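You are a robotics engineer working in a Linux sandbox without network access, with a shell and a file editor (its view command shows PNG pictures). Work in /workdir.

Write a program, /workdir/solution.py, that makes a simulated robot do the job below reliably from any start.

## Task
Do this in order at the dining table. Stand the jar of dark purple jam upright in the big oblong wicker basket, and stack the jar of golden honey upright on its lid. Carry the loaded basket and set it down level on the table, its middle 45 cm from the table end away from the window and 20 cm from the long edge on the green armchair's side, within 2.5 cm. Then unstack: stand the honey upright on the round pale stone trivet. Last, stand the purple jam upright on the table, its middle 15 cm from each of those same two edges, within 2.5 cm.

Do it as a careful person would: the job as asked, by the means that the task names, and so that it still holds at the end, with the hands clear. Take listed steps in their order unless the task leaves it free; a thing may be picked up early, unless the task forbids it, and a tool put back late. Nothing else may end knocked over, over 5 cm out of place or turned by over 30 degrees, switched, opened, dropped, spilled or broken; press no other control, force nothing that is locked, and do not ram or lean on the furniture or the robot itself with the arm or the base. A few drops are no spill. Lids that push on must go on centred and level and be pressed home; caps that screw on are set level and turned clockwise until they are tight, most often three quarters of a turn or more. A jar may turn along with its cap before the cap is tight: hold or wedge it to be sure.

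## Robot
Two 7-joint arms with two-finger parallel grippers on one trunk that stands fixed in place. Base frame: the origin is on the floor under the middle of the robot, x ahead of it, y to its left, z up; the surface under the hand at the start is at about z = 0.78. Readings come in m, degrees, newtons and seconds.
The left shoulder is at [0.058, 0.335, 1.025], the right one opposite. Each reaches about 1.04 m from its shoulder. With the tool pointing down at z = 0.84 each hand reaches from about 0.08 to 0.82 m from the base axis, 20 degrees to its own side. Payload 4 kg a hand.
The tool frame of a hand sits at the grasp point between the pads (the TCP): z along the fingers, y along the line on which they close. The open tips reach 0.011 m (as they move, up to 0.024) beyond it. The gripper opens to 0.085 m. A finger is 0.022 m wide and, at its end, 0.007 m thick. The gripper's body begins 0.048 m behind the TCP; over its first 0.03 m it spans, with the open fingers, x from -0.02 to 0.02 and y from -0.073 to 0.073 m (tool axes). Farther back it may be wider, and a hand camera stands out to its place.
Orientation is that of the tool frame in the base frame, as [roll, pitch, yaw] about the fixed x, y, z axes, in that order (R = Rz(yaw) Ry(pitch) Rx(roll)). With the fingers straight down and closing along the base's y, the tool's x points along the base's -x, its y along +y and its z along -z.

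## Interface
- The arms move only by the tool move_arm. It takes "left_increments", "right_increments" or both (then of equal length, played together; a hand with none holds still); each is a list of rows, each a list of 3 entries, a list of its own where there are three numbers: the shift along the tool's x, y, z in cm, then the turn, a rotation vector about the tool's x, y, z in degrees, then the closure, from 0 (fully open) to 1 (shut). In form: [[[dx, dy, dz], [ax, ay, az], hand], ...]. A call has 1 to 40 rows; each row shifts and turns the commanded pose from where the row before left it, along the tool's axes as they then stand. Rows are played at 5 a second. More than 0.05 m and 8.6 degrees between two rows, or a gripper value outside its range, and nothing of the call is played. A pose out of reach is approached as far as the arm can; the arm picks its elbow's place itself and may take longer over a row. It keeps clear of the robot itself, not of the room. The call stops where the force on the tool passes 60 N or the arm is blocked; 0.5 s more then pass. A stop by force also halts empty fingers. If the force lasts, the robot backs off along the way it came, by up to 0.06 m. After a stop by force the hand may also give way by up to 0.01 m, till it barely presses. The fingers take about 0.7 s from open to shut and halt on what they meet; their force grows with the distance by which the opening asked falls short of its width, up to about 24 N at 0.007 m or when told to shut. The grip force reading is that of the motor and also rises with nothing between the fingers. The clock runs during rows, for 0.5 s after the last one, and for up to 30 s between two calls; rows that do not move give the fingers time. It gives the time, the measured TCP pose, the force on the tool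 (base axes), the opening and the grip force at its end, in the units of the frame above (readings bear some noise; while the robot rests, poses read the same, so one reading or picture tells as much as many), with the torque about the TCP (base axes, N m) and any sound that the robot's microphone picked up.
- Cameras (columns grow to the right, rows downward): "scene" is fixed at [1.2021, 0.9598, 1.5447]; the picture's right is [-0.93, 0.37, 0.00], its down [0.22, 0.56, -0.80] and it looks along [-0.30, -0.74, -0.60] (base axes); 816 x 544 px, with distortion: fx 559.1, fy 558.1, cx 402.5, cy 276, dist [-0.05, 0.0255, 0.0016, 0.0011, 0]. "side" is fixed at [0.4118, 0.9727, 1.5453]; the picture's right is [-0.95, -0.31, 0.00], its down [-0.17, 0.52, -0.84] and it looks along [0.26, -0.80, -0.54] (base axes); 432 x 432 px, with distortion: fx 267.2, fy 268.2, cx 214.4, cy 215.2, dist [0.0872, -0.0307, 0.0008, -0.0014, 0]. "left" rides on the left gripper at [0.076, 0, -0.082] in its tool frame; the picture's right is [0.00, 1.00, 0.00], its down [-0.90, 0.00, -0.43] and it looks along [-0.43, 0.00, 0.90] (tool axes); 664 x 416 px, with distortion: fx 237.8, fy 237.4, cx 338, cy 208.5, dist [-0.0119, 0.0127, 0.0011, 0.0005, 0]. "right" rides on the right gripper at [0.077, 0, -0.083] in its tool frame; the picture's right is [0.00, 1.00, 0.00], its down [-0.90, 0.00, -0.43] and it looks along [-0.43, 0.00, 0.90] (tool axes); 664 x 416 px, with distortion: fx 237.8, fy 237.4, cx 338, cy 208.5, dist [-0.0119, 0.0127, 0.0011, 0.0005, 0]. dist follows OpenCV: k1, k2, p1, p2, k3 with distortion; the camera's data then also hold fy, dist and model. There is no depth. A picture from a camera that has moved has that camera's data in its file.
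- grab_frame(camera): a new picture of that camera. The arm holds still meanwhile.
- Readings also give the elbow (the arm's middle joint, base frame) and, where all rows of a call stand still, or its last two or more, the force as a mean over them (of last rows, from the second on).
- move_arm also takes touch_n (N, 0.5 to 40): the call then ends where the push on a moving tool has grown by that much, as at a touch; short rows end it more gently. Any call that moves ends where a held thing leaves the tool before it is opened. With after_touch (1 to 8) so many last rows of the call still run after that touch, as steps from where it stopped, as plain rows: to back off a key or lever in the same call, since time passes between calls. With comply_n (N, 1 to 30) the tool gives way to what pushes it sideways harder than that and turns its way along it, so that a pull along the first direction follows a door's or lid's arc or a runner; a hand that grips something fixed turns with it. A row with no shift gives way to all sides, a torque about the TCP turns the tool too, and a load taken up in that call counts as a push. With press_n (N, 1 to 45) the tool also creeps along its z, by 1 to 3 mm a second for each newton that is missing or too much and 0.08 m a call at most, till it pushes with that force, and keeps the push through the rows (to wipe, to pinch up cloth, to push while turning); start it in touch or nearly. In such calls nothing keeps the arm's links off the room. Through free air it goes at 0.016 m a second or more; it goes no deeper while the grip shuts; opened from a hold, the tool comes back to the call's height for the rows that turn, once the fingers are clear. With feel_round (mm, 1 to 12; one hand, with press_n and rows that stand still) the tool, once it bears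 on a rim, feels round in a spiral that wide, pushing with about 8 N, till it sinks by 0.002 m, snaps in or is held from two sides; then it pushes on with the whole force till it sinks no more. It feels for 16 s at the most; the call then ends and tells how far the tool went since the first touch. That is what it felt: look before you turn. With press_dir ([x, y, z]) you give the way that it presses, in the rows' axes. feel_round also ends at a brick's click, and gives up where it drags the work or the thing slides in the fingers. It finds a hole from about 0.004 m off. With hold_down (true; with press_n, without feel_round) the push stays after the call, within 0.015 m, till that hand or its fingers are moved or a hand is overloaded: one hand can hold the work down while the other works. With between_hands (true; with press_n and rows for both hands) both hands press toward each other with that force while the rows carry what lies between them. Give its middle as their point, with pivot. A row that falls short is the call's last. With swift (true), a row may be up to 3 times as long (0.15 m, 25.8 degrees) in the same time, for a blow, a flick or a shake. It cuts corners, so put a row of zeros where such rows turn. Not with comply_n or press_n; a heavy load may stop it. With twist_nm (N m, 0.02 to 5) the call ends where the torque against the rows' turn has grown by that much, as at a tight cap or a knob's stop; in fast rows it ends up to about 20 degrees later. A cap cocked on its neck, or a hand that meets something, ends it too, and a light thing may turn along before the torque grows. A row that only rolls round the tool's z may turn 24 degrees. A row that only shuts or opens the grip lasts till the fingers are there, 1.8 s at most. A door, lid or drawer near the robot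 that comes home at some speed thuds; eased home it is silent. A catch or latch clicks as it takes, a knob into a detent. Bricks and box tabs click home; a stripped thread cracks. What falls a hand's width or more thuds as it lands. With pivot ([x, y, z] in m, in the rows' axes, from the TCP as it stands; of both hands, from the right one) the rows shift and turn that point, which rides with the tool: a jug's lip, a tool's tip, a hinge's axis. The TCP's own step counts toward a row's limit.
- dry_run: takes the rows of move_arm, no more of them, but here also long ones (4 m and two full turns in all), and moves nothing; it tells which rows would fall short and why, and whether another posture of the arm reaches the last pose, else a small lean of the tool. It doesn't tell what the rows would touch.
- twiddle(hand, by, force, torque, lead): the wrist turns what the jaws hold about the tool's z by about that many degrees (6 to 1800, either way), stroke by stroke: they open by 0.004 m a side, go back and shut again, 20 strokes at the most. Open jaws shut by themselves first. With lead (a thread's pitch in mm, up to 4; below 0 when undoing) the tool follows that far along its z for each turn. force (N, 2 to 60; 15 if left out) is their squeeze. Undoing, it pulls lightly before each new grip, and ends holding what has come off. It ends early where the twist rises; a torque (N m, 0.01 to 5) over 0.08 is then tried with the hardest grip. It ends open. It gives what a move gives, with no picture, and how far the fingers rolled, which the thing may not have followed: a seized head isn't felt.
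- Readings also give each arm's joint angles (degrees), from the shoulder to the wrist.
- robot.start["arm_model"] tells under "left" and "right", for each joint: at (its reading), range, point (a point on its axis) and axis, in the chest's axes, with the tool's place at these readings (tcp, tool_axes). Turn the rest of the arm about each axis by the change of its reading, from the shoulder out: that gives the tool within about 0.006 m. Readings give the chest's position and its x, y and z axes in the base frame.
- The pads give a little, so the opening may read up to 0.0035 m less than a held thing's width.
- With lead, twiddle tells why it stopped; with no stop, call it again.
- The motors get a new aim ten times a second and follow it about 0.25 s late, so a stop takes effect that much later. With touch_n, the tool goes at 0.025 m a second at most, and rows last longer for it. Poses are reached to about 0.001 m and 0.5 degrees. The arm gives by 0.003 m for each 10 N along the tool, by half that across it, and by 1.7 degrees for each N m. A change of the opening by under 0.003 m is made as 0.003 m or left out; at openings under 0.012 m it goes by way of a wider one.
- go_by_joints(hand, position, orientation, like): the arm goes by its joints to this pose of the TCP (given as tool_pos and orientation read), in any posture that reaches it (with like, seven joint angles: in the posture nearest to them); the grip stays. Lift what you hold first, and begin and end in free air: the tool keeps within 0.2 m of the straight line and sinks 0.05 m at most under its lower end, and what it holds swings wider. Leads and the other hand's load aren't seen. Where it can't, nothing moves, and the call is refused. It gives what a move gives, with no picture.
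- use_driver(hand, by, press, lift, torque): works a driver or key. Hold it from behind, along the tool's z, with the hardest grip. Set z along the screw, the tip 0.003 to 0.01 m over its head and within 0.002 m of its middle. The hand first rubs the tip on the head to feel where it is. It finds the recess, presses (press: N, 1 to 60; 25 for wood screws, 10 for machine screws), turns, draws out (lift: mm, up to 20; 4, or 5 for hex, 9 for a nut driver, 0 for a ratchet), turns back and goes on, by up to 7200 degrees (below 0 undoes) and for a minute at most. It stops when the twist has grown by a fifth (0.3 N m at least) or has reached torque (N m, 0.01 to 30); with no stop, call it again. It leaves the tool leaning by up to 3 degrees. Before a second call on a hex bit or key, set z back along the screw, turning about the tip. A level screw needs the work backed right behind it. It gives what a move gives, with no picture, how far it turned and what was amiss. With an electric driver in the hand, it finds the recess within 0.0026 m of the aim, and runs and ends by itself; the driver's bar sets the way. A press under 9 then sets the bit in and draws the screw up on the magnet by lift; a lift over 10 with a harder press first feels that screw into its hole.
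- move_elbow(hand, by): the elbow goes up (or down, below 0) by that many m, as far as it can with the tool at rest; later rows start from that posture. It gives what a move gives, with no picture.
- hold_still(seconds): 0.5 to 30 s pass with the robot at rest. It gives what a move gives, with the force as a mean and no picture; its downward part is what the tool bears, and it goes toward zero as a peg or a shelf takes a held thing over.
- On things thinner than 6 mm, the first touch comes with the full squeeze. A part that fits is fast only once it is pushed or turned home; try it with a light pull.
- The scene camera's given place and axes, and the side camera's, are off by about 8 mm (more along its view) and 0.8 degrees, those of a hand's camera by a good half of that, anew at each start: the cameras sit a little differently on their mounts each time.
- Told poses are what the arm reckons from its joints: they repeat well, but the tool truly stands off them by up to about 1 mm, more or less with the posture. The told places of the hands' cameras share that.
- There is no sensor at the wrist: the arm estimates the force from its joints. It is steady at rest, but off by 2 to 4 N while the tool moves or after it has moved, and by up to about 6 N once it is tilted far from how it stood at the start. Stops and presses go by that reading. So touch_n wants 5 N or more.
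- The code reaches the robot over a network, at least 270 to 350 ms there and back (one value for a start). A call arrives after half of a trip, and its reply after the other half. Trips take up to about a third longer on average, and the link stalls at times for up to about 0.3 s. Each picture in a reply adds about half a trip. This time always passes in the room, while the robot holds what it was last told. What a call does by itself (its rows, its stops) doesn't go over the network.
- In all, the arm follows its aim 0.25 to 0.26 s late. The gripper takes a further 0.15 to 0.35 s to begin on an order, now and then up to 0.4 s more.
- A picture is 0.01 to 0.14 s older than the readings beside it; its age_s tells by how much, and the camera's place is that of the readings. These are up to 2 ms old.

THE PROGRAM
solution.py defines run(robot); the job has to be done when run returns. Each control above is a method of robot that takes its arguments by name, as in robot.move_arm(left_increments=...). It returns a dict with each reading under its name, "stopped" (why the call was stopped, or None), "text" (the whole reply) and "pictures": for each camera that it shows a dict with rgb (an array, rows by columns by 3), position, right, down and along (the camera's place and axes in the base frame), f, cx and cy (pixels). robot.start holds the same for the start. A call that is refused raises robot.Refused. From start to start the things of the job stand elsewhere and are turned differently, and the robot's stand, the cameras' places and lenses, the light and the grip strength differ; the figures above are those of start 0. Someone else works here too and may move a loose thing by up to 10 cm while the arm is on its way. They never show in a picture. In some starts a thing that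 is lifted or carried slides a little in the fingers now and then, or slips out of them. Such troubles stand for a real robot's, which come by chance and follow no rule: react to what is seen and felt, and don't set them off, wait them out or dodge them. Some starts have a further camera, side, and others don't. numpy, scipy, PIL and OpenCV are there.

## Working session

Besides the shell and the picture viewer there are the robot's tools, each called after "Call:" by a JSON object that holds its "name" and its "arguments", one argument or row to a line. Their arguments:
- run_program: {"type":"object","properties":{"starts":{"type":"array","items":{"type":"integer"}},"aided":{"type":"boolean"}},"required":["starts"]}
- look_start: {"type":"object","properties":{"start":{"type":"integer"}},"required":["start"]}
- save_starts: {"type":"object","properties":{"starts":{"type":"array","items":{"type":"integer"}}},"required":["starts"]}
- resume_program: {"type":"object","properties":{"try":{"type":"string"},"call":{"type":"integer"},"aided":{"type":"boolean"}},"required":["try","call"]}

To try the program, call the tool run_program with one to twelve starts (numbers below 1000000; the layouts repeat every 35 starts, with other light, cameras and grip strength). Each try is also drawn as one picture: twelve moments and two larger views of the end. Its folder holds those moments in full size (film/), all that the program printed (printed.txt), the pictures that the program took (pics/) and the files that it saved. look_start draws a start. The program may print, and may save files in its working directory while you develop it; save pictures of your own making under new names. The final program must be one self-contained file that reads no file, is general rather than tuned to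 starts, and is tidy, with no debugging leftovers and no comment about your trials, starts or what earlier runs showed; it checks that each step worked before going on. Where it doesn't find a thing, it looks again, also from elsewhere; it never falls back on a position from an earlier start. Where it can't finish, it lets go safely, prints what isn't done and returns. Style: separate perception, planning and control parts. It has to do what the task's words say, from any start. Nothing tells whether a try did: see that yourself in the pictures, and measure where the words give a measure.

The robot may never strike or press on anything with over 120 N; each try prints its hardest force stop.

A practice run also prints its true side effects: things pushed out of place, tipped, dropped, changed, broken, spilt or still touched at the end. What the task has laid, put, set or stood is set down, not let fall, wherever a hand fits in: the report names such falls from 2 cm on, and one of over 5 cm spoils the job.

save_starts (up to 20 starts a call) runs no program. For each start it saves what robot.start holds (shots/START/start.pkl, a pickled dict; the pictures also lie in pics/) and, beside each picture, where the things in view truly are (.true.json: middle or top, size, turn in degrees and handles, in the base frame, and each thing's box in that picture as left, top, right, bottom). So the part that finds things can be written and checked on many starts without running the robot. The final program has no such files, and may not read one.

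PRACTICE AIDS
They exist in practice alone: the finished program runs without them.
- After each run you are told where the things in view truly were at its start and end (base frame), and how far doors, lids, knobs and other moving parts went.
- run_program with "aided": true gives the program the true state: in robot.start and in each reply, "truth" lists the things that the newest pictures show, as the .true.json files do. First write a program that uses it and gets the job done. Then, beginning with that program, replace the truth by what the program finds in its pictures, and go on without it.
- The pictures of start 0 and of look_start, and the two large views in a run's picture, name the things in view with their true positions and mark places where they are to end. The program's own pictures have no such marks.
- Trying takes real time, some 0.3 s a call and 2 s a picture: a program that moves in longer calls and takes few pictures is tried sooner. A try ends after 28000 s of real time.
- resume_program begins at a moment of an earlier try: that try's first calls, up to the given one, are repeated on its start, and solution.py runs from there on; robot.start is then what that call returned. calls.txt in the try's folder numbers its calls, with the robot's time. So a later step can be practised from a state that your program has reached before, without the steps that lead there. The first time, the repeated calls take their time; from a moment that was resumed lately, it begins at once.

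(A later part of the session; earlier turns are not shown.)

```bash
cd /workdir; ls; ls src runs | head -120; wc -l src/*.py solution.py
```

```text
__pycache__
dev
pics
runs
shots
solution.py
src
start0
tmp
runs:
003_start0
004_start0
005_start1
005_start21
005_start23
006_start10
006_start14
006_start2
006_start20
006_start23
006_start3
006_start4
006_start5
006_start6
006_start7
006_start8
006_start9
007_start14
008_start2
009_start0
009_start14
009_start18
009_start21
009_start23
009_start5
009_start6
009_start7
010_start36
010_start37
010_start38
010_start39
010_start43
010_start44
010_start45
010_start46
010_start47
010_start51
010_start54
010_start55
011_start39
011_start46
011_start48
011_start50
011_start52
011_start57
011_start59
011_start70
011_start78
011_start79
011_start82
011_start88
012_start39
012_start52
012_start71
012_start72
012_start73
012_start75
012_start76
012_start77
012_start80
012_start84
012_start86
012_start88
013_start105
013_start106
013_start107
013_start108
013_start109
013_start110
013_start111
013_start112
013_start113
013_start114
013_start115
013_start84
014_start116
014_start117
014_start118
014_start119
014_start120
014_start121
014_start122
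014_start123
014_start124
014_start125
014_start126
014_start127
015_start116
015_start117
015_start121
015_start122
015_start123
015_start124
015_start127
015_start128

src:
a_head.py
b_see.py
c_plan.py
d_control.py
x_drop.py
x_exp.py
x_resume.py
x_spy.py
x_truth.py
   213 src/a_head.py
   531 src/b_see.py
   415 src/c_plan.py
   396 src/d_control.py
    51 src/x_drop.py
    11 src/x_exp.py
    13 src/x_resume.py
    75 src/x_spy.py
    27 src/x_truth.py
  1643 solution.py
  3375 total
```

```bash
cd /workdir; cat src/a_head.py src/b_see.py
```

```text
"""Stack two jars in a wicker basket, carry the basket, and unstack the jars.

The file has four parts: shared geometry, perception (hand cameras), planning
(reach and clearance) and control (arm motion and the steps of the job).
Lengths are in metres and angles in degrees, in the robot's base frame.
"""
from copy import copy
from dataclasses import dataclass, field, replace
from functools import cached_property
from itertools import combinations, product

import cv2
import numpy as np
from scipy import ndimage
from scipy.optimize import least_squares, minimize
from scipy.spatial.transform import Rotation

# ----------------------------------------------------------------------------
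# The things, the job's measures, and shared geometry
# ----------------------------------------------------------------------------

HANDS = ("left", "right")
JARS = ("jam", "honey")
UP = np.array([0.0, 0.0, 1.0])

OPEN_GAP = 0.085
CAMERA_ON_TOOL = np.array([0.076, 0.0, -0.082])

TABLE_Z = 0.78
JAR_HEIGHT, JAR_RADIUS, LYING_RADIUS = 0.094, 0.035, 0.034
TRIVET_HEIGHT, TRIVET_RADIUS = 0.019, 0.09
BASKET_HEIGHT, BASKET_FLOOR, BASKET_WALL = 0.13, 0.008, 0.012
BASKET_RIM = np.array([0.18, 0.125])     # half length and half width, outside
BASKET_FOOT = np.array([0.165, 0.11])
BASKET_CORNER = 0.025
RIM_Z = TABLE_Z + BASKET_HEIGHT
JAR_MASS, LOADED_BASKET_MASS = 0.55, 1.74        # kg

BASKET_SPOT = (0.45, 0.20)               # from the table's end and its long edge
JAM_SPOT = (0.15, 0.15)


class Setback(Exception):
    """A step did not go as planned; the scene has to be looked at afresh."""


def heading(angle):
    """Horizontal unit vector(s) at this angle from the base's x axis."""
    angle = np.radians(angle)
    return np.stack([np.cos(angle), np.sin(angle)], axis=-1)


def turned(xy, angle):
    """Horizontal vector(s) turned anticlockwise."""
    xy, (cos, sin) = np.asarray(xy), np.moveaxis(heading(angle), -1, 0)
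    return np.stack([cos * xy[..., 0] - sin * xy[..., 1],
                     sin * xy[..., 0] + cos * xy[..., 1]], axis=-1)


def bearing(xy):
    xy = np.asarray(xy)
    return np.degrees(np.arctan2(xy[..., 1], xy[..., 0]))


def wrapped(angle, period=360.0):
    return (angle + period / 2) % period - period / 2


def length(vectors):
    return np.linalg.norm(vectors, axis=-1)


def at_height(xy, z):
    xy = np.asarray(xy, float)
    return np.concatenate([xy, np.broadcast_to(z, xy.shape[:-1])[..., None]], axis=-1)


def outside_oblong(xy, half, corner=BASKET_CORNER):
    """Signed distance from an oblong with round corners, centred on the origin."""
    over = np.abs(xy) - (half - corner)
    return length(np.maximum(over, 0)) + np.minimum(over.max(axis=-1), 0) - corner


def make_pose(point, azimuth, lean, roll=0.0):
    """Tool pose(s) as [x, y, z, azimuth, lean, roll].

    With no lean and no roll the fingers point down and the camera is on the
    side of the azimuth. A lean swings the fingertips toward the azimuth; a roll
    then tips the whole hand sideways, about that horizontal direction.
    """
    return np.stack(np.broadcast_arrays(*np.moveaxis(np.asarray(point, float), -1, 0),
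                                        azimuth, lean, roll), axis=-1)


def tool_axes(pose):
    """Rotation matrix (columns: the tool's x, y, z) of pose(s)."""
    angles = pose[..., [3, 5, 4]].reshape(-1, 3) * [1, 1, -1]
    matrices = Rotation.from_euler("ZXY", angles, degrees=True).as_matrix() * [1, -1, -1]
    return matrices.reshape(pose.shape[:-1] + (3, 3))


def shifted(pose, shift):
    pose = np.array(pose, float)
    pose[..., :3] += shift
    return pose


def backed(pose, distance):
    """The pose drawn back along the fingers."""
    return shifted(pose, -distance * tool_axes(pose)[..., 2])


def raised(pose, z):
    """The pose lifted straight up to at least this height."""
    pose = np.array(pose, float)
    pose[..., 2] = np.maximum(pose[..., 2], z)
    return pose


@dataclass(frozen=True)
class Placement:
    """A frame on the table top: the table's corner, or the middle of the basket or of a fallen jar."""
    xy: np.ndarray
    yaw: float

    def to_base(self, local):
        return self.xy + turned(local, self.yaw)

    def to_local(self, xy):
        return turned(np.asarray(xy) - self.xy, -self.yaw)


@dataclass
class World:
    """Where the things are believed to be.

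    A jar that stands is given by its foot's middle; one that has fallen over by
    a placement that points to its lid.
    """
    table: Placement = None
    basket: Placement = None
    trivet: np.ndarray = None
    jars: dict = field(default_factory=dict)
    fallen: dict = field(default_factory=dict)

    def spot(self, from_edges):
        """The point at these distances from the table's end and its long edge."""
        return self.table.to_base([from_edges[0], -from_edges[1]])

    def seat(self, support):
        """Where a jar's foot goes on the named support."""
        if support == "basket":
            return at_height(self.basket.xy, TABLE_Z + BASKET_FLOOR)
        if support == "trivet":
            return at_height(self.trivet, TABLE_Z + TRIVET_HEIGHT)
        if support == "table":
            return at_height(self.spot(JAM_SPOT), TABLE_Z)
        return self.jars[support] + JAR_HEIGHT * UP

    def in_basket(self, point):
        return outside_oblong(self.basket.to_local(point[:2]), BASKET_FOOT) < 0

    def ground(self, point):
        """The point dropped onto the basket's floor, the trivet or the table."""
        if self.in_basket(point):
            return at_height(point[:2], TABLE_Z + BASKET_FLOOR)
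        return at_height(point[:2], TABLE_Z + TRIVET_HEIGHT * (length(point[:2] - self.trivet) < TRIVET_RADIUS))

    def middle_of_fallen(self, jar):
        return self.ground(self.fallen[jar].xy) + LYING_RADIUS * UP

    def to_wall(self, points):
        """Signed distance of the points from the basket's wall."""
        share = np.clip((points[..., 2:] - TABLE_Z) / BASKET_HEIGHT, 0, 1)
        half = BASKET_FOOT + share * (BASKET_RIM - BASKET_FOOT) - BASKET_WALL / 2
        aside = outside_oblong(self.basket.to_local(points[..., :2]), half)
        above = np.maximum(points[..., 2] - RIM_Z + BASKET_WALL / 2, 0)
        return np.hypot(aside, above) - BASKET_WALL / 2

    def to_jars(self, points):
        """Signed distance of the points from the nearest jar."""
        axes = [(foot + JAR_HEIGHT / 2 * UP, UP) for foot in self.jars.values()]
        axes += [(self.middle_of_fallen(jar), at_height(heading(place.yaw), 0)) for jar, place in self.fallen.items()]
        nearest = np.full(points.shape[:-1], np.inf)
        for middle, axis in axes:
            along = (points - middle) @ axis
            aside = length(points - middle - along[..., None] * axis) - JAR_RADIUS
            beyond = np.abs(along) - JAR_HEIGHT / 2
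            outside = np.hypot(np.maximum(aside, 0), np.maximum(beyond, 0))
            nearest = np.minimum(nearest, outside + np.minimum(np.maximum(aside, beyond), 0))
        return nearest

    def hides(self, points, eye):
        """Which of the points lie behind a jar or the basket's wall, seen from the eye."""
        way = eye - points
        span = length(way)[..., None]
        steps = np.arange(0.012, 0.3, 0.012).reshape((-1,) + (1,) * points.ndim)
        sight = points + way * np.minimum(steps / span, 1)
        distance = self.to_jars(sight) if self.basket is None else np.minimum(self.to_jars(sight), self.to_wall(sight))
        return distance.min(axis=0) < 0.003

    def without(self, thing):
        return replace(self, basket=None if thing == "basket" else self.basket,
                       jars={jar: foot for jar, foot in self.jars.items() if jar != thing},
                       fallen={jar: place for jar, place in self.fallen.items() if jar != thing})

    def with_basket_at(self, place):
        """The world after the basket has been moved with all that stands in it."""
        jars = {jar: at_height(place.to_base(self.basket.to_local(foot[:2])), foot[2])
                if self.in_basket(foot) else foot for jar, foot in self.jars.items()}
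        return replace(self, basket=place, jars=jars)


# ----------------------------------------------------------------------------
# Perception: pictures and their geometry
# ----------------------------------------------------------------------------

CAMERA_AXES_ON_TOOL = np.array([[0.0, 1.0, 0.0], [-0.902, 0.0, -0.431], [-0.431, 0.0, 0.902]])
TABLE_AREA = ((0.05, -0.65), (1.25, 0.6))
CLOTH_AREA = ((0.26, -0.42), (0.95, 0.24))
FRAME_Z = TABLE_Z - 0.015    # the table's frame steps down to its outer edge
SIGHT = 0.85             # pictures are too coarse beyond this distance


def ramp(values, zero, one):
    return np.clip((values - zero) / (one - zero), 0, 1)


def hue_of(rgb):
    """Red over green, and green over blue, as logarithms."""
    logs = np.log(rgb + 4)
    return logs[..., :2] - logs[..., 1:]


class Grid:
    """A square-celled map of a horizontal plane; rows run along x, columns along y."""

    def __init__(self, low, high, cell):
        self.low, self.cell = np.array(low, float), cell
        axes = [np.arange(start, stop, cell) for start, stop in zip(low, high)]
        self.xy = np.stack(np.meshgrid(*axes, indexing="ij"), axis=-1)

    def place(self, row_and_column):
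        return self.low + self.cell * np.asarray(row_and_column)


@dataclass(eq=False)
class Camera:
    """What is learnt about a hand's camera: how it sits, and how it renders white."""
    mount: np.ndarray = field(default_factory=lambda: np.zeros(6))
    white: np.ndarray = field(default_factory=lambda: np.array([0.06, 0.0]))


class View:
    """A hand camera's picture, with the camera's pose corrected for its mount."""

    def __init__(self, picture, camera, gap):
        self.camera = camera
        self.told_position = np.array(picture["position"], float)
        self.told_axes = Rotation.from_matrix([picture[axis] for axis in ("right", "down", "along")]).as_matrix()
        self.focal = np.array([picture["f"], picture.get("fy", picture["f"])])
        self.centre = np.array([picture["cx"], picture["cy"]])
        self.distortion = np.array(picture.get("dist", np.zeros(5)), float)
        self.rgb = np.asarray(picture["rgb"], np.float32)
        self.smooth = cv2.GaussianBlur(self.rgb, (0, 0), 0.8)
        self.hue = hue_of(self.smooth)
        self.clear = np.ones(self.rgb.shape[:2], np.float32)
        self.obstacles = None
        self.mask_gripper(gap)

    def past(self, world):
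        """The same view, trusted only where the world's basket and jars are not in the way."""
        view = copy(self)
        view.colours, view.obstacles = self.colours, world
        return view

    def pose(self, mount=None):
        """The camera's place and its axes (rows); a mount is a turn and a shift in those axes."""
        mount = self.camera.mount if mount is None else mount
        return (self.told_position + mount[3:] @ self.told_axes,
                Rotation.from_rotvec(mount[:3]).as_matrix() @ self.told_axes)

    @property
    def position(self):
        return self.pose()[0]

    def rays(self, points):
        """Points of the base frame in the camera's frame."""
        position, axes = self.pose()
        return (points - position) @ axes.T

    def read(self, image, points):
        """The image's values where the points appear, and how far each can be trusted (0 to 1)."""
        rays = self.rays(points)
        flat = np.clip(rays[..., :2] / np.maximum(rays[..., 2:], 1e-6), -3, 3)
        k1, k2, p1, p2, k3 = self.distortion
        square = np.sum(flat ** 2, axis=-1, keepdims=True)
        stretch = 1 + square * (k1 + square * (k2 + square * k3)) + 2 * (flat @ [p2, p1])[..., None]
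        pixels = (flat * stretch + square * [p2, p1]) * self.focal + self.centre
        values, clear = (ndimage.map_coordinates(layer, [pixels[..., 1], pixels[..., 0]], order=1)
                         for layer in (image, self.clear))
        clear *= (square[..., 0] < 4) & (rays[..., 2] > 0.01) & (length(rays) < SIGHT)
        if self.obstacles:
            clear[clear > 0] *= ~self.obstacles.hides(points[clear > 0], self.position)
        return values, clear

    def mask_gripper(self, gap):
        inner, tip = gap / 2, 0.011 + 0.013 * (1 - (gap / OPEN_GAP) ** 2)
        finger = [(0.012, inner, tip), (0.012, inner + 0.008, tip),
                  (0.012, inner, tip - 0.04), (0.012, inner + 0.022, tip - 0.04)]
        link = [(0.015, inner, tip - 0.042), (0.015, inner + 0.022, tip - 0.042),
                (0.02, inner - 0.018, -0.065), (0.02, 0.073, -0.06)]
        palm = [(0.03, 0.0, -0.058), (0.03, 0.016, -0.058), (0.03, 0.0, -0.07), (0.03, 0.03, -0.07)]
        for part in (finger, link, palm):
            for side in (-1, 1):
                corners = np.concatenate([np.array(part) * [face, side, 1] for face in (-1, 1)])
                rays = (corners - CAMERA_ON_TOOL) @ CAMERA_AXES_ON_TOOL.T
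                pixels = rays[:, :2] / np.maximum(rays[:, 2:], 0.01) * self.focal + self.centre
                outline = cv2.convexHull(np.round(pixels).astype(np.int32))
                cv2.fillConvexPoly(self.clear, outline, 0)
                cv2.polylines(self.clear, [outline], True, 0, 12)

    @cached_property
    def colours(self):
        """For each material, how much each pixel looks like it (0 to 1)."""
        red, yellow = np.moveaxis(self.hue - self.camera.white, -1, 0)
        bright = cv2.GaussianBlur(self.rgb[..., 0], (0, 0), 1.0)
        shade = np.log((cv2.GaussianBlur(bright, (0, 0), 4) + 4) / (bright + 4))
        return {
            "gold": ramp(yellow - 2.4 * red, 0.08, 0.25) * ramp(yellow, 0.2, 0.4) * ramp(red, -0.12, -0.04),
            "wicker": (ramp(red, 0.05, 0.12) * ramp(yellow, 0.1, 0.2) * ramp(yellow, 0.62, 0.5)
                       * ramp(yellow - red, -0.02, 0.05) * ramp(bright, 190, 150)),
            "stone": (ramp(np.hypot(red - 0.02, yellow - 0.07), 0.2, 0.1) * ramp(yellow - red, -0.06, 0.0)
                      * ramp(bright, 30, 55)),
            "red wood": ramp(red - yellow, 0.12, 0.36) * ramp(bright, 25, 55),
            "jam": ramp(np.hypot(red - 0.05, yellow - 0.04), 0.2, 0.1) * ramp(bright, 130, 90),
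            "honey": ramp(np.hypot(red - 0.24, yellow - 0.5), 0.22, 0.1),
            "neck": ramp(np.hypot(red - 0.08, yellow - 0.18), 0.25, 0.1) * ramp(shade, 0.0, 0.2),
        }


# ----------------------------------------------------------------------------
# Perception: calibrating the cameras on the table cloth
# ----------------------------------------------------------------------------

def local_contrast(image, clear):
    """The image as an 8-bit pattern, free of its brightness and shading."""
    def blurred(values):
        return ndimage.gaussian_filter(values * clear, 8) / (ndimage.gaussian_filter(clear, 8) + 1e-6)

    detail = (image - blurred(image)) * clear
    return np.clip(128 + 50 * detail / np.sqrt(blurred(detail ** 2) + 25), 0, 255).astype(np.uint8)
< truncated lines 353-475 >
...inalg.eigvalsh(self.normals.T @ (support[:, None] * self.normals))[0]
        return Sighting(top, yaw, support.sum() / (seen + 0.05), seen, firmness)

    def candidates(self, views, area, z, count):
        """The places (middle of the top, yaw) in the area that look most like the shape."""
        cell = self.half.min() / 12
        reach = length(self.half) + 4 * self.band
        grid = Grid(np.array(area[0]) - reach, np.array(area[1]) + reach, cell)
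        values, clear = np.moveaxis([view.read(view.colours[self.material], at_height(grid.xy, z)) for view in views], 1, 0)
        likeness = (np.sum((2 * values - 1) * clear, axis=0) / (clear.sum(axis=0) + 0.5)).astype(np.float32)
        cells = int(reach / cell)
        offsets = cell * (np.moveaxis(np.indices((2 * cells + 1,) * 2), 0, -1) - cells)
        yaws, scores = np.arange(0.0, 1.0 if self.round else self.PERIOD, 5.0), []
        for yaw in yaws:
            distance = outside_oblong(turned(offsets, -yaw), self.half, self.corner)
            inside, around = distance < 0, (distance > 0) & (distance < 4 * self.band)
            scores.append(cv2.filter2D(likeness, -1, inside / inside.sum() - 0.5 * around / around.sum()))
        peaks = peaks_of(np.max(scores, axis=0)[cells:-cells, cells:-cells], count) + cells
        return [(at_height(grid.place(peak), z), yaws[np.argmax(scores, axis=0)[tuple(peak)]]) for peak in peaks]

    def fit(self, views, top, yaw=0.0, free_height=False):
        """The nearby place at which the outline matches the pictures best."""
        free = np.diag([1, 1, free_height, (not self.round) * 57.3 / length(self.half)])
        free = free[free.any(axis=1)]
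        place = np.append(top, yaw)
        for band in self.band * np.array([3.0, 1.0]):
            def misfit(steps):
                trial = place + band * steps @ free
                return 0.003 * steps @ steps - self.match(views, trial[:3], trial[3], band).contrast

            simplex = np.vstack([np.zeros(len(free)), np.eye(len(free))]) - 0.25
            steps = minimize(misfit, simplex[0], method="Nelder-Mead",
                             options={"initial_simplex": simplex, "xatol": 0.02, "fatol": 1e-3}).x
            place = place + band * steps @ free
        return self.match(views, place[:3], place[3], self.band)

    def search(self, views, area, z, count=3, free_height=False):
        """The distinct, sure sightings of the shape in the area, the clearest first."""
        fits = [self.fit(views, *candidate, free_height) for candidate in self.candidates(views, area, z, count)]
        found = []
        for fit in sorted(fits, key=lambda fit: -fit.contrast):
            if fit.sure and abs(fit.top[2] - z) < 0.025 and all(length(fit.top - other.top) > self.corner for other in found):
                found.append(fit)
        return found


class LyingJar(Shape):
    """A jar on its side, known by its bands: lid, dark neck and contents.

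    Its "top" is the middle of its axis, and its yaw points to its lid.
    """

    PERIOD = 360.0
    LID_AT, NECK_AT, CONTENTS_AT = 0.041, 0.029, np.linspace(-0.036, 0.012, 5)
    ROUND_THE_AXIS = heading(np.linspace(-90, 90, 13))

    def __init__(self):
        super().__init__("gold", (JAR_HEIGHT / 2, JAR_RADIUS), JAR_RADIUS, 0.0, 0.003)

    def likeness(self, views, material, top, yaw, radius, stations):
        """How much the rings at these stations along the axis look like the material, and how much is seen."""
        normals = self.ROUND_THE_AXIS @ [UP, at_height(heading(yaw + 90), 0)]
        points = top + np.multiply.outer(stations, at_height(heading(yaw), 0))[:, None] + radius * normals
        total = seen = 0.0
        for view in views:
            values, clear = view.read(view.colours[material], points)
            sight = view.position - points
            weights = clear * ramp(np.sum(sight * normals, axis=-1) / length(sight), 0.0, 0.5)
            total, seen = total + np.mean(values * weights, axis=1), seen + np.mean(weights, axis=1)
        return total / (seen + 0.04 * len(views)), seen

    def contents(self, views, top, yaw):
        """For each jar, how much the body looks like what is in it."""
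        return {jar: self.likeness(views, jar, top, yaw, LYING_RADIUS, self.CONTENTS_AT)[0].mean() for jar in JARS}

    def match(self, views, top, yaw, band):
        on_and_beside = self.LID_AT + np.array([-0.5, 0.5, -1.5, 1.5]) * band + [0, 0, -0.005, 0.005]
        gold, seen = self.likeness(views, "gold", top, yaw, 0.031, on_and_beside)
        (neck,), _ = self.likeness(views, "neck", top, yaw, 0.029, [self.NECK_AT])
        lid, contents = gold[:2].mean() - gold[2:].mean(), max(self.contents(views, top, yaw).values())
        return Sighting(top, yaw, 0.7 * lid + 0.3 * neck + 0.4 * contents, seen.mean(), lid)

    def candidates(self, views, area, z, count):
        """Of the small glints of gold at the height of a lid's edge, those that fit a jar best."""
        grid = Grid(*area, 0.004)
        values, clear = np.moveaxis([view.read(view.colours["gold"], at_height(grid.xy, z + 0.03)) for view in views], 1, 0)
        gold = np.sum(values * clear, axis=0) / (clear.sum(axis=0) + 1)
        glints = peaks_of(ndimage.gaussian_filter(gold, 1.5) - ndimage.gaussian_filter(gold, 5), 3 * count)
        trials = [[self.match(views, at_height(grid.place(glint) - self.LID_AT * heading(yaw), z), yaw, 2 * self.band)
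                   for yaw in np.arange(0.0, self.PERIOD, 20.0)] for glint in glints]
        best = sorted((max(turns, key=lambda trial: trial.contrast) for turns in trials), key=lambda trial: -trial.contrast)
        return [(trial.top, trial.yaw) for trial in best[:count]]


LYING_JAR = LyingJar()
LID = Shape("gold", (0.03, 0.03), 0.03, 0.005, 0.003)
TRIVET = Shape("stone", (TRIVET_RADIUS,) * 2, TRIVET_RADIUS, 0.003, 0.005)
BASKET = Shape("wicker", BASKET_RIM - 0.002, 0.033, BASKET_HEIGHT - 0.012, 0.005, taper=0.015)
LID_OVER_FOOT = (JAR_HEIGHT - 0.002) * UP        # these outlines lie just under the rounded tops
TRIVET_EDGE_Z = TABLE_Z + TRIVET_HEIGHT - 0.004
BASKET_EDGE_Z = RIM_Z - 0.003


def find_table(views):
    """The table's corner between its near end and its left edge, from its red wooden frame."""
    grid, yaws = Grid(*TABLE_AREA, 0.002), np.arange(-12.0, 12.1, 0.25)
    points = at_height(grid.xy, FRAME_Z)
    readings = [view.read(view.colours["red wood"], points) for view in views]
    edges = []
    for outward, along, across in ((180.0, np.linspace(-0.2, 0.2, 60), np.arange(-0.45, -0.07, 0.001)),
                                   (90.0, np.linspace(-0.8, -0.3, 60), np.arange(0.05, 0.58, 0.001))):
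        weights = [clear * np.exp(-((view.position[:2] - grid.xy) @ heading(outward) / 0.12) ** 2)
                   for view, (_, clear) in zip(views, readings)]
        wood = sum(weight * values for weight, (values, _) in zip(weights, readings)) / (sum(weights) + 1e-3)
        lines = turned(np.stack(np.meshgrid(across, along), axis=-1), outward + yaws[:, None, None])
        profiles = ndimage.map_coordinates(wood, np.moveaxis((lines - grid.low) / grid.cell, -1, 0), order=1).mean(axis=1)
        steps = -ndimage.gaussian_filter1d(profiles, 3, order=1) * 3 * np.sqrt(2 * np.pi)
        edges.append((steps.max(axis=1), across[steps.argmax(axis=1)]))
    (end_step, end), (side_step, side) = edges
    best = np.argmax(end_step + side_step)
    if min(end_step[best], side_step[best]) < 0.15:
        raise Setback("the table's edges are not in sight")
    return Placement(turned([-end[best], side[best]], yaws[best]), yaws[best])


def clearest(sightings, name):
    if not sightings:
        raise Setback(f"the {name} is not in sight")
    return sightings[0]


def glow(views, world, jar):
    """How much more red than blue a jar's contents look from the side: high for honey."""
    foot, samples = world.jars[jar], []
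    for view in views:
        to_camera = view.position - foot
        if length(to_camera[:2]) > 0.42 * to_camera[2]:
            angles, heights = np.meshgrid(np.linspace(-40, 40, 15), np.linspace(0.035, 0.07, 12))
            glass = foot + at_height(JAR_RADIUS * heading(bearing(to_camera) + angles), heights)
            values, clear = view.past(world.without(jar)).read(np.sum(view.hue - view.camera.white, axis=2), glass)
            samples.extend(values[clear > 0.99])
    return np.median(samples) if len(samples) > 60 else np.nan


def name_jars(views, world, earlier):
    """Tell the two standing jars apart: by where they stood earlier or, failing that, by their contents."""
    feet = list(world.jars.values())
    one, other = (replace(world, jars=dict(zip(JARS, order))) for order in (feet, feet[::-1]))
    if earlier:
        strays = [sum(min(length(naming.jars[jar] - foot), 0.12) for jar, foot in earlier.jars.items())
                  for naming in (one, other)]
        if abs(strays[0] - strays[1]) > 0.08:
            return one if strays[0] < strays[1] else other
    lead = glow(views, one, "honey") - glow(views, one, "jam")
    if not abs(lead) > 0.15:
        raise Setback("the jam cannot be told from the honey")
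    return one if lead > 0 else other


def find_fallen(views, world):
    """The world with the jars that lie on their sides; the one that may still stand gets the other name."""
    views, fallen = [view.past(world) for view in views], {}
    area = (world.table.xy + [0.03, -0.8], world.table.xy + [0.85, 0.0])
    sightings = LYING_JAR.search(views, area, TABLE_Z + BASKET_FLOOR + LYING_RADIUS, free_height=True)
    for rough in sightings[:len(JARS) - len(world.jars)]:
        lying = LYING_JAR.fit(views, world.ground(rough.top) + LYING_RADIUS * UP, rough.yaw)
        contents = LYING_JAR.contents(views, lying.top, lying.yaw)
        fallen[max(contents, key=contents.get)] = Placement(lying.top[:2], lying.yaw)
    standing = [jar for jar in JARS if jar not in fallen]
    if len(standing) > len(world.jars):
        raise Setback("a jar is not in sight")
    return replace(world, jars=dict(zip(standing, world.jars.values())), fallen=fallen)


def find_all(views, earlier):
    """The whole scene, from views taken high over the table; earlier is what was known, or None."""
    table = earlier.table if earlier else find_table(views)
    area = (table.xy + [0.03, -0.8], table.xy + [0.95, 0.0])
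    basket = clearest(BASKET.search(views, area, BASKET_EDGE_Z), "basket")
    bare = World(table, Placement(basket.top[:2], wrapped(basket.yaw, 180)))
    past_basket = [view.past(bare) for view in views]

    def feet_at(z):
        lids = LID.search(past_basket, area, z + LID_OVER_FOOT[2], 4, free_height=True)
        return [lid.top - LID_OVER_FOOT for lid in lids]

    def grounded(foot, jars_on_top):
        """The foot fitted anew, now that the height of what it stands on is known."""
        to_lid = LID_OVER_FOOT + jars_on_top * JAR_HEIGHT * UP
        return LID.fit(past_basket, world.ground(foot) + to_lid).top - to_lid

    feet = feet_at(TABLE_Z + BASKET_FLOOR)[:2]
    stacked = feet_at(TABLE_Z + BASKET_FLOOR + JAR_HEIGHT) if len(feet) < 2 else []
    if stacked:
        feet = [stacked[0] - JAR_HEIGHT * UP, stacked[0]]
    world = replace(bare, jars=dict(zip(JARS, feet)))
    world.trivet = clearest(TRIVET.search([view.past(world) for view in views], area, TRIVET_EDGE_Z), "trivet").top[:2]
    if stacked:
        world.jars["jam"] = grounded(feet[0], 1)
        world.jars["honey"] = world.seat("jam")
        return world
    world.jars = {jar: grounded(foot, 0) for jar, foot in world.jars.items()}
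    return name_jars(views, world, earlier) if len(feet) == 2 else find_fallen(views, world)


def around(point, reach=0.13):
    return point[:2] - reach, point[:2] + reach


def refind_lid(views, others, top, name):
    """The lid nearest to where it was that is not another jar's."""
    lids = [lid.top for lid in LID.search(views, around(top), top[2]) if others.to_jars(lid.top) > 0.02]
    return clearest(sorted(lids, key=lambda lid: length(lid - top)), name)


def refind_outline(shape, views, top, yaw, name):
    """A shape's place; a close view shows only part of it, so only clear evidence moves it."""
    known = shape.match(views, top, yaw, 2 * shape.band)
    for found in shape.search(views, around(top), top[2]):
        turn = wrapped(found.yaw - yaw, shape.PERIOD)
        moved = length(found.top - top) > 0.008 or abs(turn) > 3
        if moved and shape.match(views, found.top, found.yaw, 2 * shape.band).contrast > known.contrast + 0.05:
            return Placement(found.top[:2], yaw + turn)
    if known.seen > 0.2 and known.contrast < 0.25:
        raise Setback(f"the {name} is not where it was")
    return Placement(top[:2], yaw)


def refind(views, world, thing):
    """The world with one thing's place brought up to date from close views; it may have been slid some way."""
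    others = world.without(thing)
    views = [view.past(others) for view in views]
    if thing in world.fallen:
        place = refind_outline(LYING_JAR, views, world.middle_of_fallen(thing), world.fallen[thing].yaw, thing)
        return replace(world, fallen={**world.fallen, thing: place})
    if thing in JARS:
        lid = refind_lid(views, others, world.jars[thing] + LID_OVER_FOOT, thing)
        return replace(world, jars={**world.jars, thing: lid - LID_OVER_FOOT})
    if thing == "basket":
        top = at_height(world.basket.xy, BASKET_EDGE_Z)
        return world.with_basket_at(refind_outline(BASKET, views, top, world.basket.yaw, thing))
    if thing == "trivet":
        return replace(world, trivet=refind_outline(TRIVET, views, at_height(world.trivet, TRIVET_EDGE_Z), 0.0, thing).xy)
    return world


def jar_sag(view, foot, otherwise):
    """How far the jar in the hand has slid down from where its foot should be, if its lid shows that."""
    top = foot + LID_OVER_FOOT
    fits = [LID.fit([view], top - drop * UP, free_height=True) for drop in np.arange(0.0, 0.05, 0.012)]
    lid = max(fits, key=lambda fit: fit.contrast)
    return max(top[2] - lid.top[2], 0.0) if lid.contrast > 0.6 else otherwise


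def floor_weave(view, basket, lift=0.0):
    """A map of the basket's woven floor, made from the view as if the basket were lifted this far."""
    grid = Grid(BASKET_WALL - BASKET_FOOT, BASKET_FOOT - BASKET_WALL, 0.0012)
    points = at_height(basket.to_base(grid.xy), TABLE_Z + BASKET_FLOOR + lift)
    grey, clear = view.read(view.rgb.mean(axis=2), points)
    return (local_contrast(grey, clear) - np.float32(128)) * clear


def basket_lift(view, basket, weave):
    """How far the held basket hangs over the table: the lift at which its weave has its true size."""
    lifts = np.arange(0.0, 0.06, 0.003)
    scores = [cv2.matchTemplate(np.pad(floor_weave(view, basket, lift), 15), weave, cv2.TM_CCORR_NORMED).max()
              for lift in lifts]
    return lifts[np.argmax(scores)]
```

```bash
cd /workdir; sed -n 135,270p src/b_see.py
```

```text
    def blurred(values):
        return ndimage.gaussian_filter(values * clear, 8) / (ndimage.gaussian_filter(clear, 8) + 1e-6)

    detail = (image - blurred(image)) * clear
    return np.clip(128 + 50 * detail / np.sqrt(blurred(detail ** 2) + 25), 0, 255).astype(np.uint8)


def cloth_matches(views):
    """For pairs of views, the camera-frame rays that show the same spots of the table top."""
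    def track(one, other, spots):
        return cv2.calcOpticalFlowPyrLK(one, other, spots, None, winSize=(21, 21), maxLevel=2)

    grid, maps, matches = Grid(*TABLE_AREA, 0.002), [], []
    for view in views:
        grey, clear = view.read(view.rgb.mean(axis=2), at_height(grid.xy, TABLE_Z))
        maps.append((view, local_contrast(grey, clear), ndimage.minimum_filter(clear, 21) > 0.9))
    for (first, one, one_clear), (second, other, other_clear) in combinations(maps, 2):
        spots = cv2.goodFeaturesToTrack(one, 120, 0.05, 12, mask=np.uint8(one_clear & other_clear), blockSize=7)
        if spots is not None:
            found, _, misfit = track(one, other, spots)
            good = (length(track(other, one, found)[0] - spots) < 0.5) & (misfit < 22) & (length(found - spots) < 12)
            matches.append([(view, view.rays(at_height(grid.place(cells[good][:, ::-1]), TABLE_Z)))
                            for view, cells in ((first, spots), (second, found))])
    return matches


def calibrate_mounts(views, cameras):
    """Find how each camera sits on its hand, so that all views agree about the table top."""
    spread = np.tile([0.008] * 3 + [0.005] * 3, len(cameras))

    def on_table(view, rays, mounts):
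        position, axes = view.pose(mounts.reshape(-1, 6)[cameras.index(view.camera)])
        rays = rays @ axes
        return position[:2] + rays[:, :2] * (TABLE_Z - position[2]) / rays[:, 2:]

    def disagreement(mounts):
        gaps = [(on_table(*one, mounts) - on_table(*other, mounts)).ravel() / 0.001 for one, other in matches]
        return np.concatenate(gaps + [mounts / spread])

    for _ in range(2):
        matches = cloth_matches(views)
        fit = least_squares(disagreement, np.concatenate([camera.mount for camera in cameras]),
                            x_scale=spread, loss="cauchy")
        for camera, mount in zip(cameras, fit.x.reshape(-1, 6)):
            camera.mount = mount


def bright_cloth_hues(view):
    """The hues of the brighter parts of the table top in the view."""
    points = at_height(Grid(*CLOTH_AREA, 0.004).xy, TABLE_Z)
    channels, clear = zip(*(view.read(channel, points) for channel in cv2.split(view.smooth)))
    rgb = np.stack(channels, axis=-1)[(clear[0] > 0.99) & (np.max(channels, axis=0) < 245)]
    return hue_of(rgb[np.argsort(rgb[:, 1])[int(0.75 * len(rgb)):]])


def calibrate_white(views, camera):
    """Take the camera's colour cast from the white of the cloth: the commonest of its bright hues."""
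    hues = np.concatenate([bright_cloth_hues(view) for view in views if view.camera is camera])
    if len(hues) > 500:
        camera.white = np.median(hues, axis=0)
        for _ in range(8):
            distance = length(hues - camera.white)
            camera.white = np.median(hues[distance <= max(0.12, distance.min())], axis=0)


def calibrate(views, cameras):
    calibrate_mounts(views, cameras)
    for camera in cameras:
        calibrate_white(views, camera)


# ----------------------------------------------------------------------------
# Perception: finding the things
# ----------------------------------------------------------------------------

def peaks_of(scores, count):
    """The rows and columns of a map's highest peaks."""
    peaks = np.argwhere(scores == ndimage.maximum_filter(scores, 13))
    return peaks[np.argsort(-scores[tuple(peaks.T)])[:count]]


@dataclass
class Sighting:
    """A shape at a place: the middle of its top, its yaw, and the evidence for it."""
    top: np.ndarray
    yaw: float
    contrast: float      # mean contrast along the part of the outline that is in sight
    seen: float          # that part, in whole outlines, summed over the views
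    firmness: float      # the contrast that pins it down in its least certain direction

    @property
    def sure(self):
        return self.contrast > 0.42 and self.firmness > 0.12


class Shape:
    """An upright body of one material, whose outline is an oblong with round corners."""

    PERIOD = 180.0       # the turn after which it looks the same

    def __init__(self, material, half, corner, height, band, taper=0.0):
        self.material, self.half, self.corner = material, np.array(half), corner
        self.height, self.band, self.taper = height, band, taper
        self.round = bool(np.all(self.half == corner))
        normals = heading(np.arange(0.5, 361.0))
        points = np.sign(normals) * (self.half - corner) + corner * normals
        run = np.concatenate([[0], np.cumsum(length(np.diff(points, axis=0)))])
        steps = np.linspace(0, run[-1], 64 if self.round else 160, endpoint=False)
        self.points, self.normals = (np.stack([np.interp(steps, run, column) for column in values.T], axis=-1)
                                     for values in (points, normals))

    def edge_contrast(self, view, top, yaw, band):
        """Along the silhouette: how much more like the material it is inside than outside, and the trust."""
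        points, normals = top[:2] + turned(self.points, yaw), turned(self.normals, yaw)
        camera = view.position
        facing = (np.sum((camera[:2] - points) * normals, axis=-1) * self.height
                  > (camera[2] - top[2]) * self.taper)
        offsets = band * np.array([-1.0, -0.5, 0.5, 1.0])[:, None] - self.taper * facing
        values, clear = view.read(view.colours[self.material],
                                  at_height(points + offsets[..., None] * normals, top[2] - self.height * facing))
        return values[:2].mean(axis=0) - values[2:].mean(axis=0), clear.min(axis=0)

    def match(self, views, top, yaw, band):
        """How well the pictures bear out the shape at this place."""
        contrast, clear = np.moveaxis([self.edge_contrast(view, top, yaw, band) for view in views], 1, 0)
        support = np.sum(contrast * clear, axis=0) / len(self.points)
        seen = clear.sum() / len(self.points)
        firmness = 2 * np.linalg.eigvalsh(self.normals.T @ (support[:, None] * self.normals))[0]
        return Sighting(top, yaw, support.sum() / (seen + 0.05), seen, firmness)

    def candidates(self, views, area, z, count):
        """The places (middle of the top, yaw) in the area that look most like the shape."""
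        cell = self.half.min() / 12
        reach = length(self.half) + 4 * self.band
        grid = Grid(np.array(area[0]) - reach, np.array(area[1]) + reach, cell)
        values, clear = np.moveaxis([view.read(view.colours[self.material], at_height(grid.xy, z)) for view in views], 1, 0)
```

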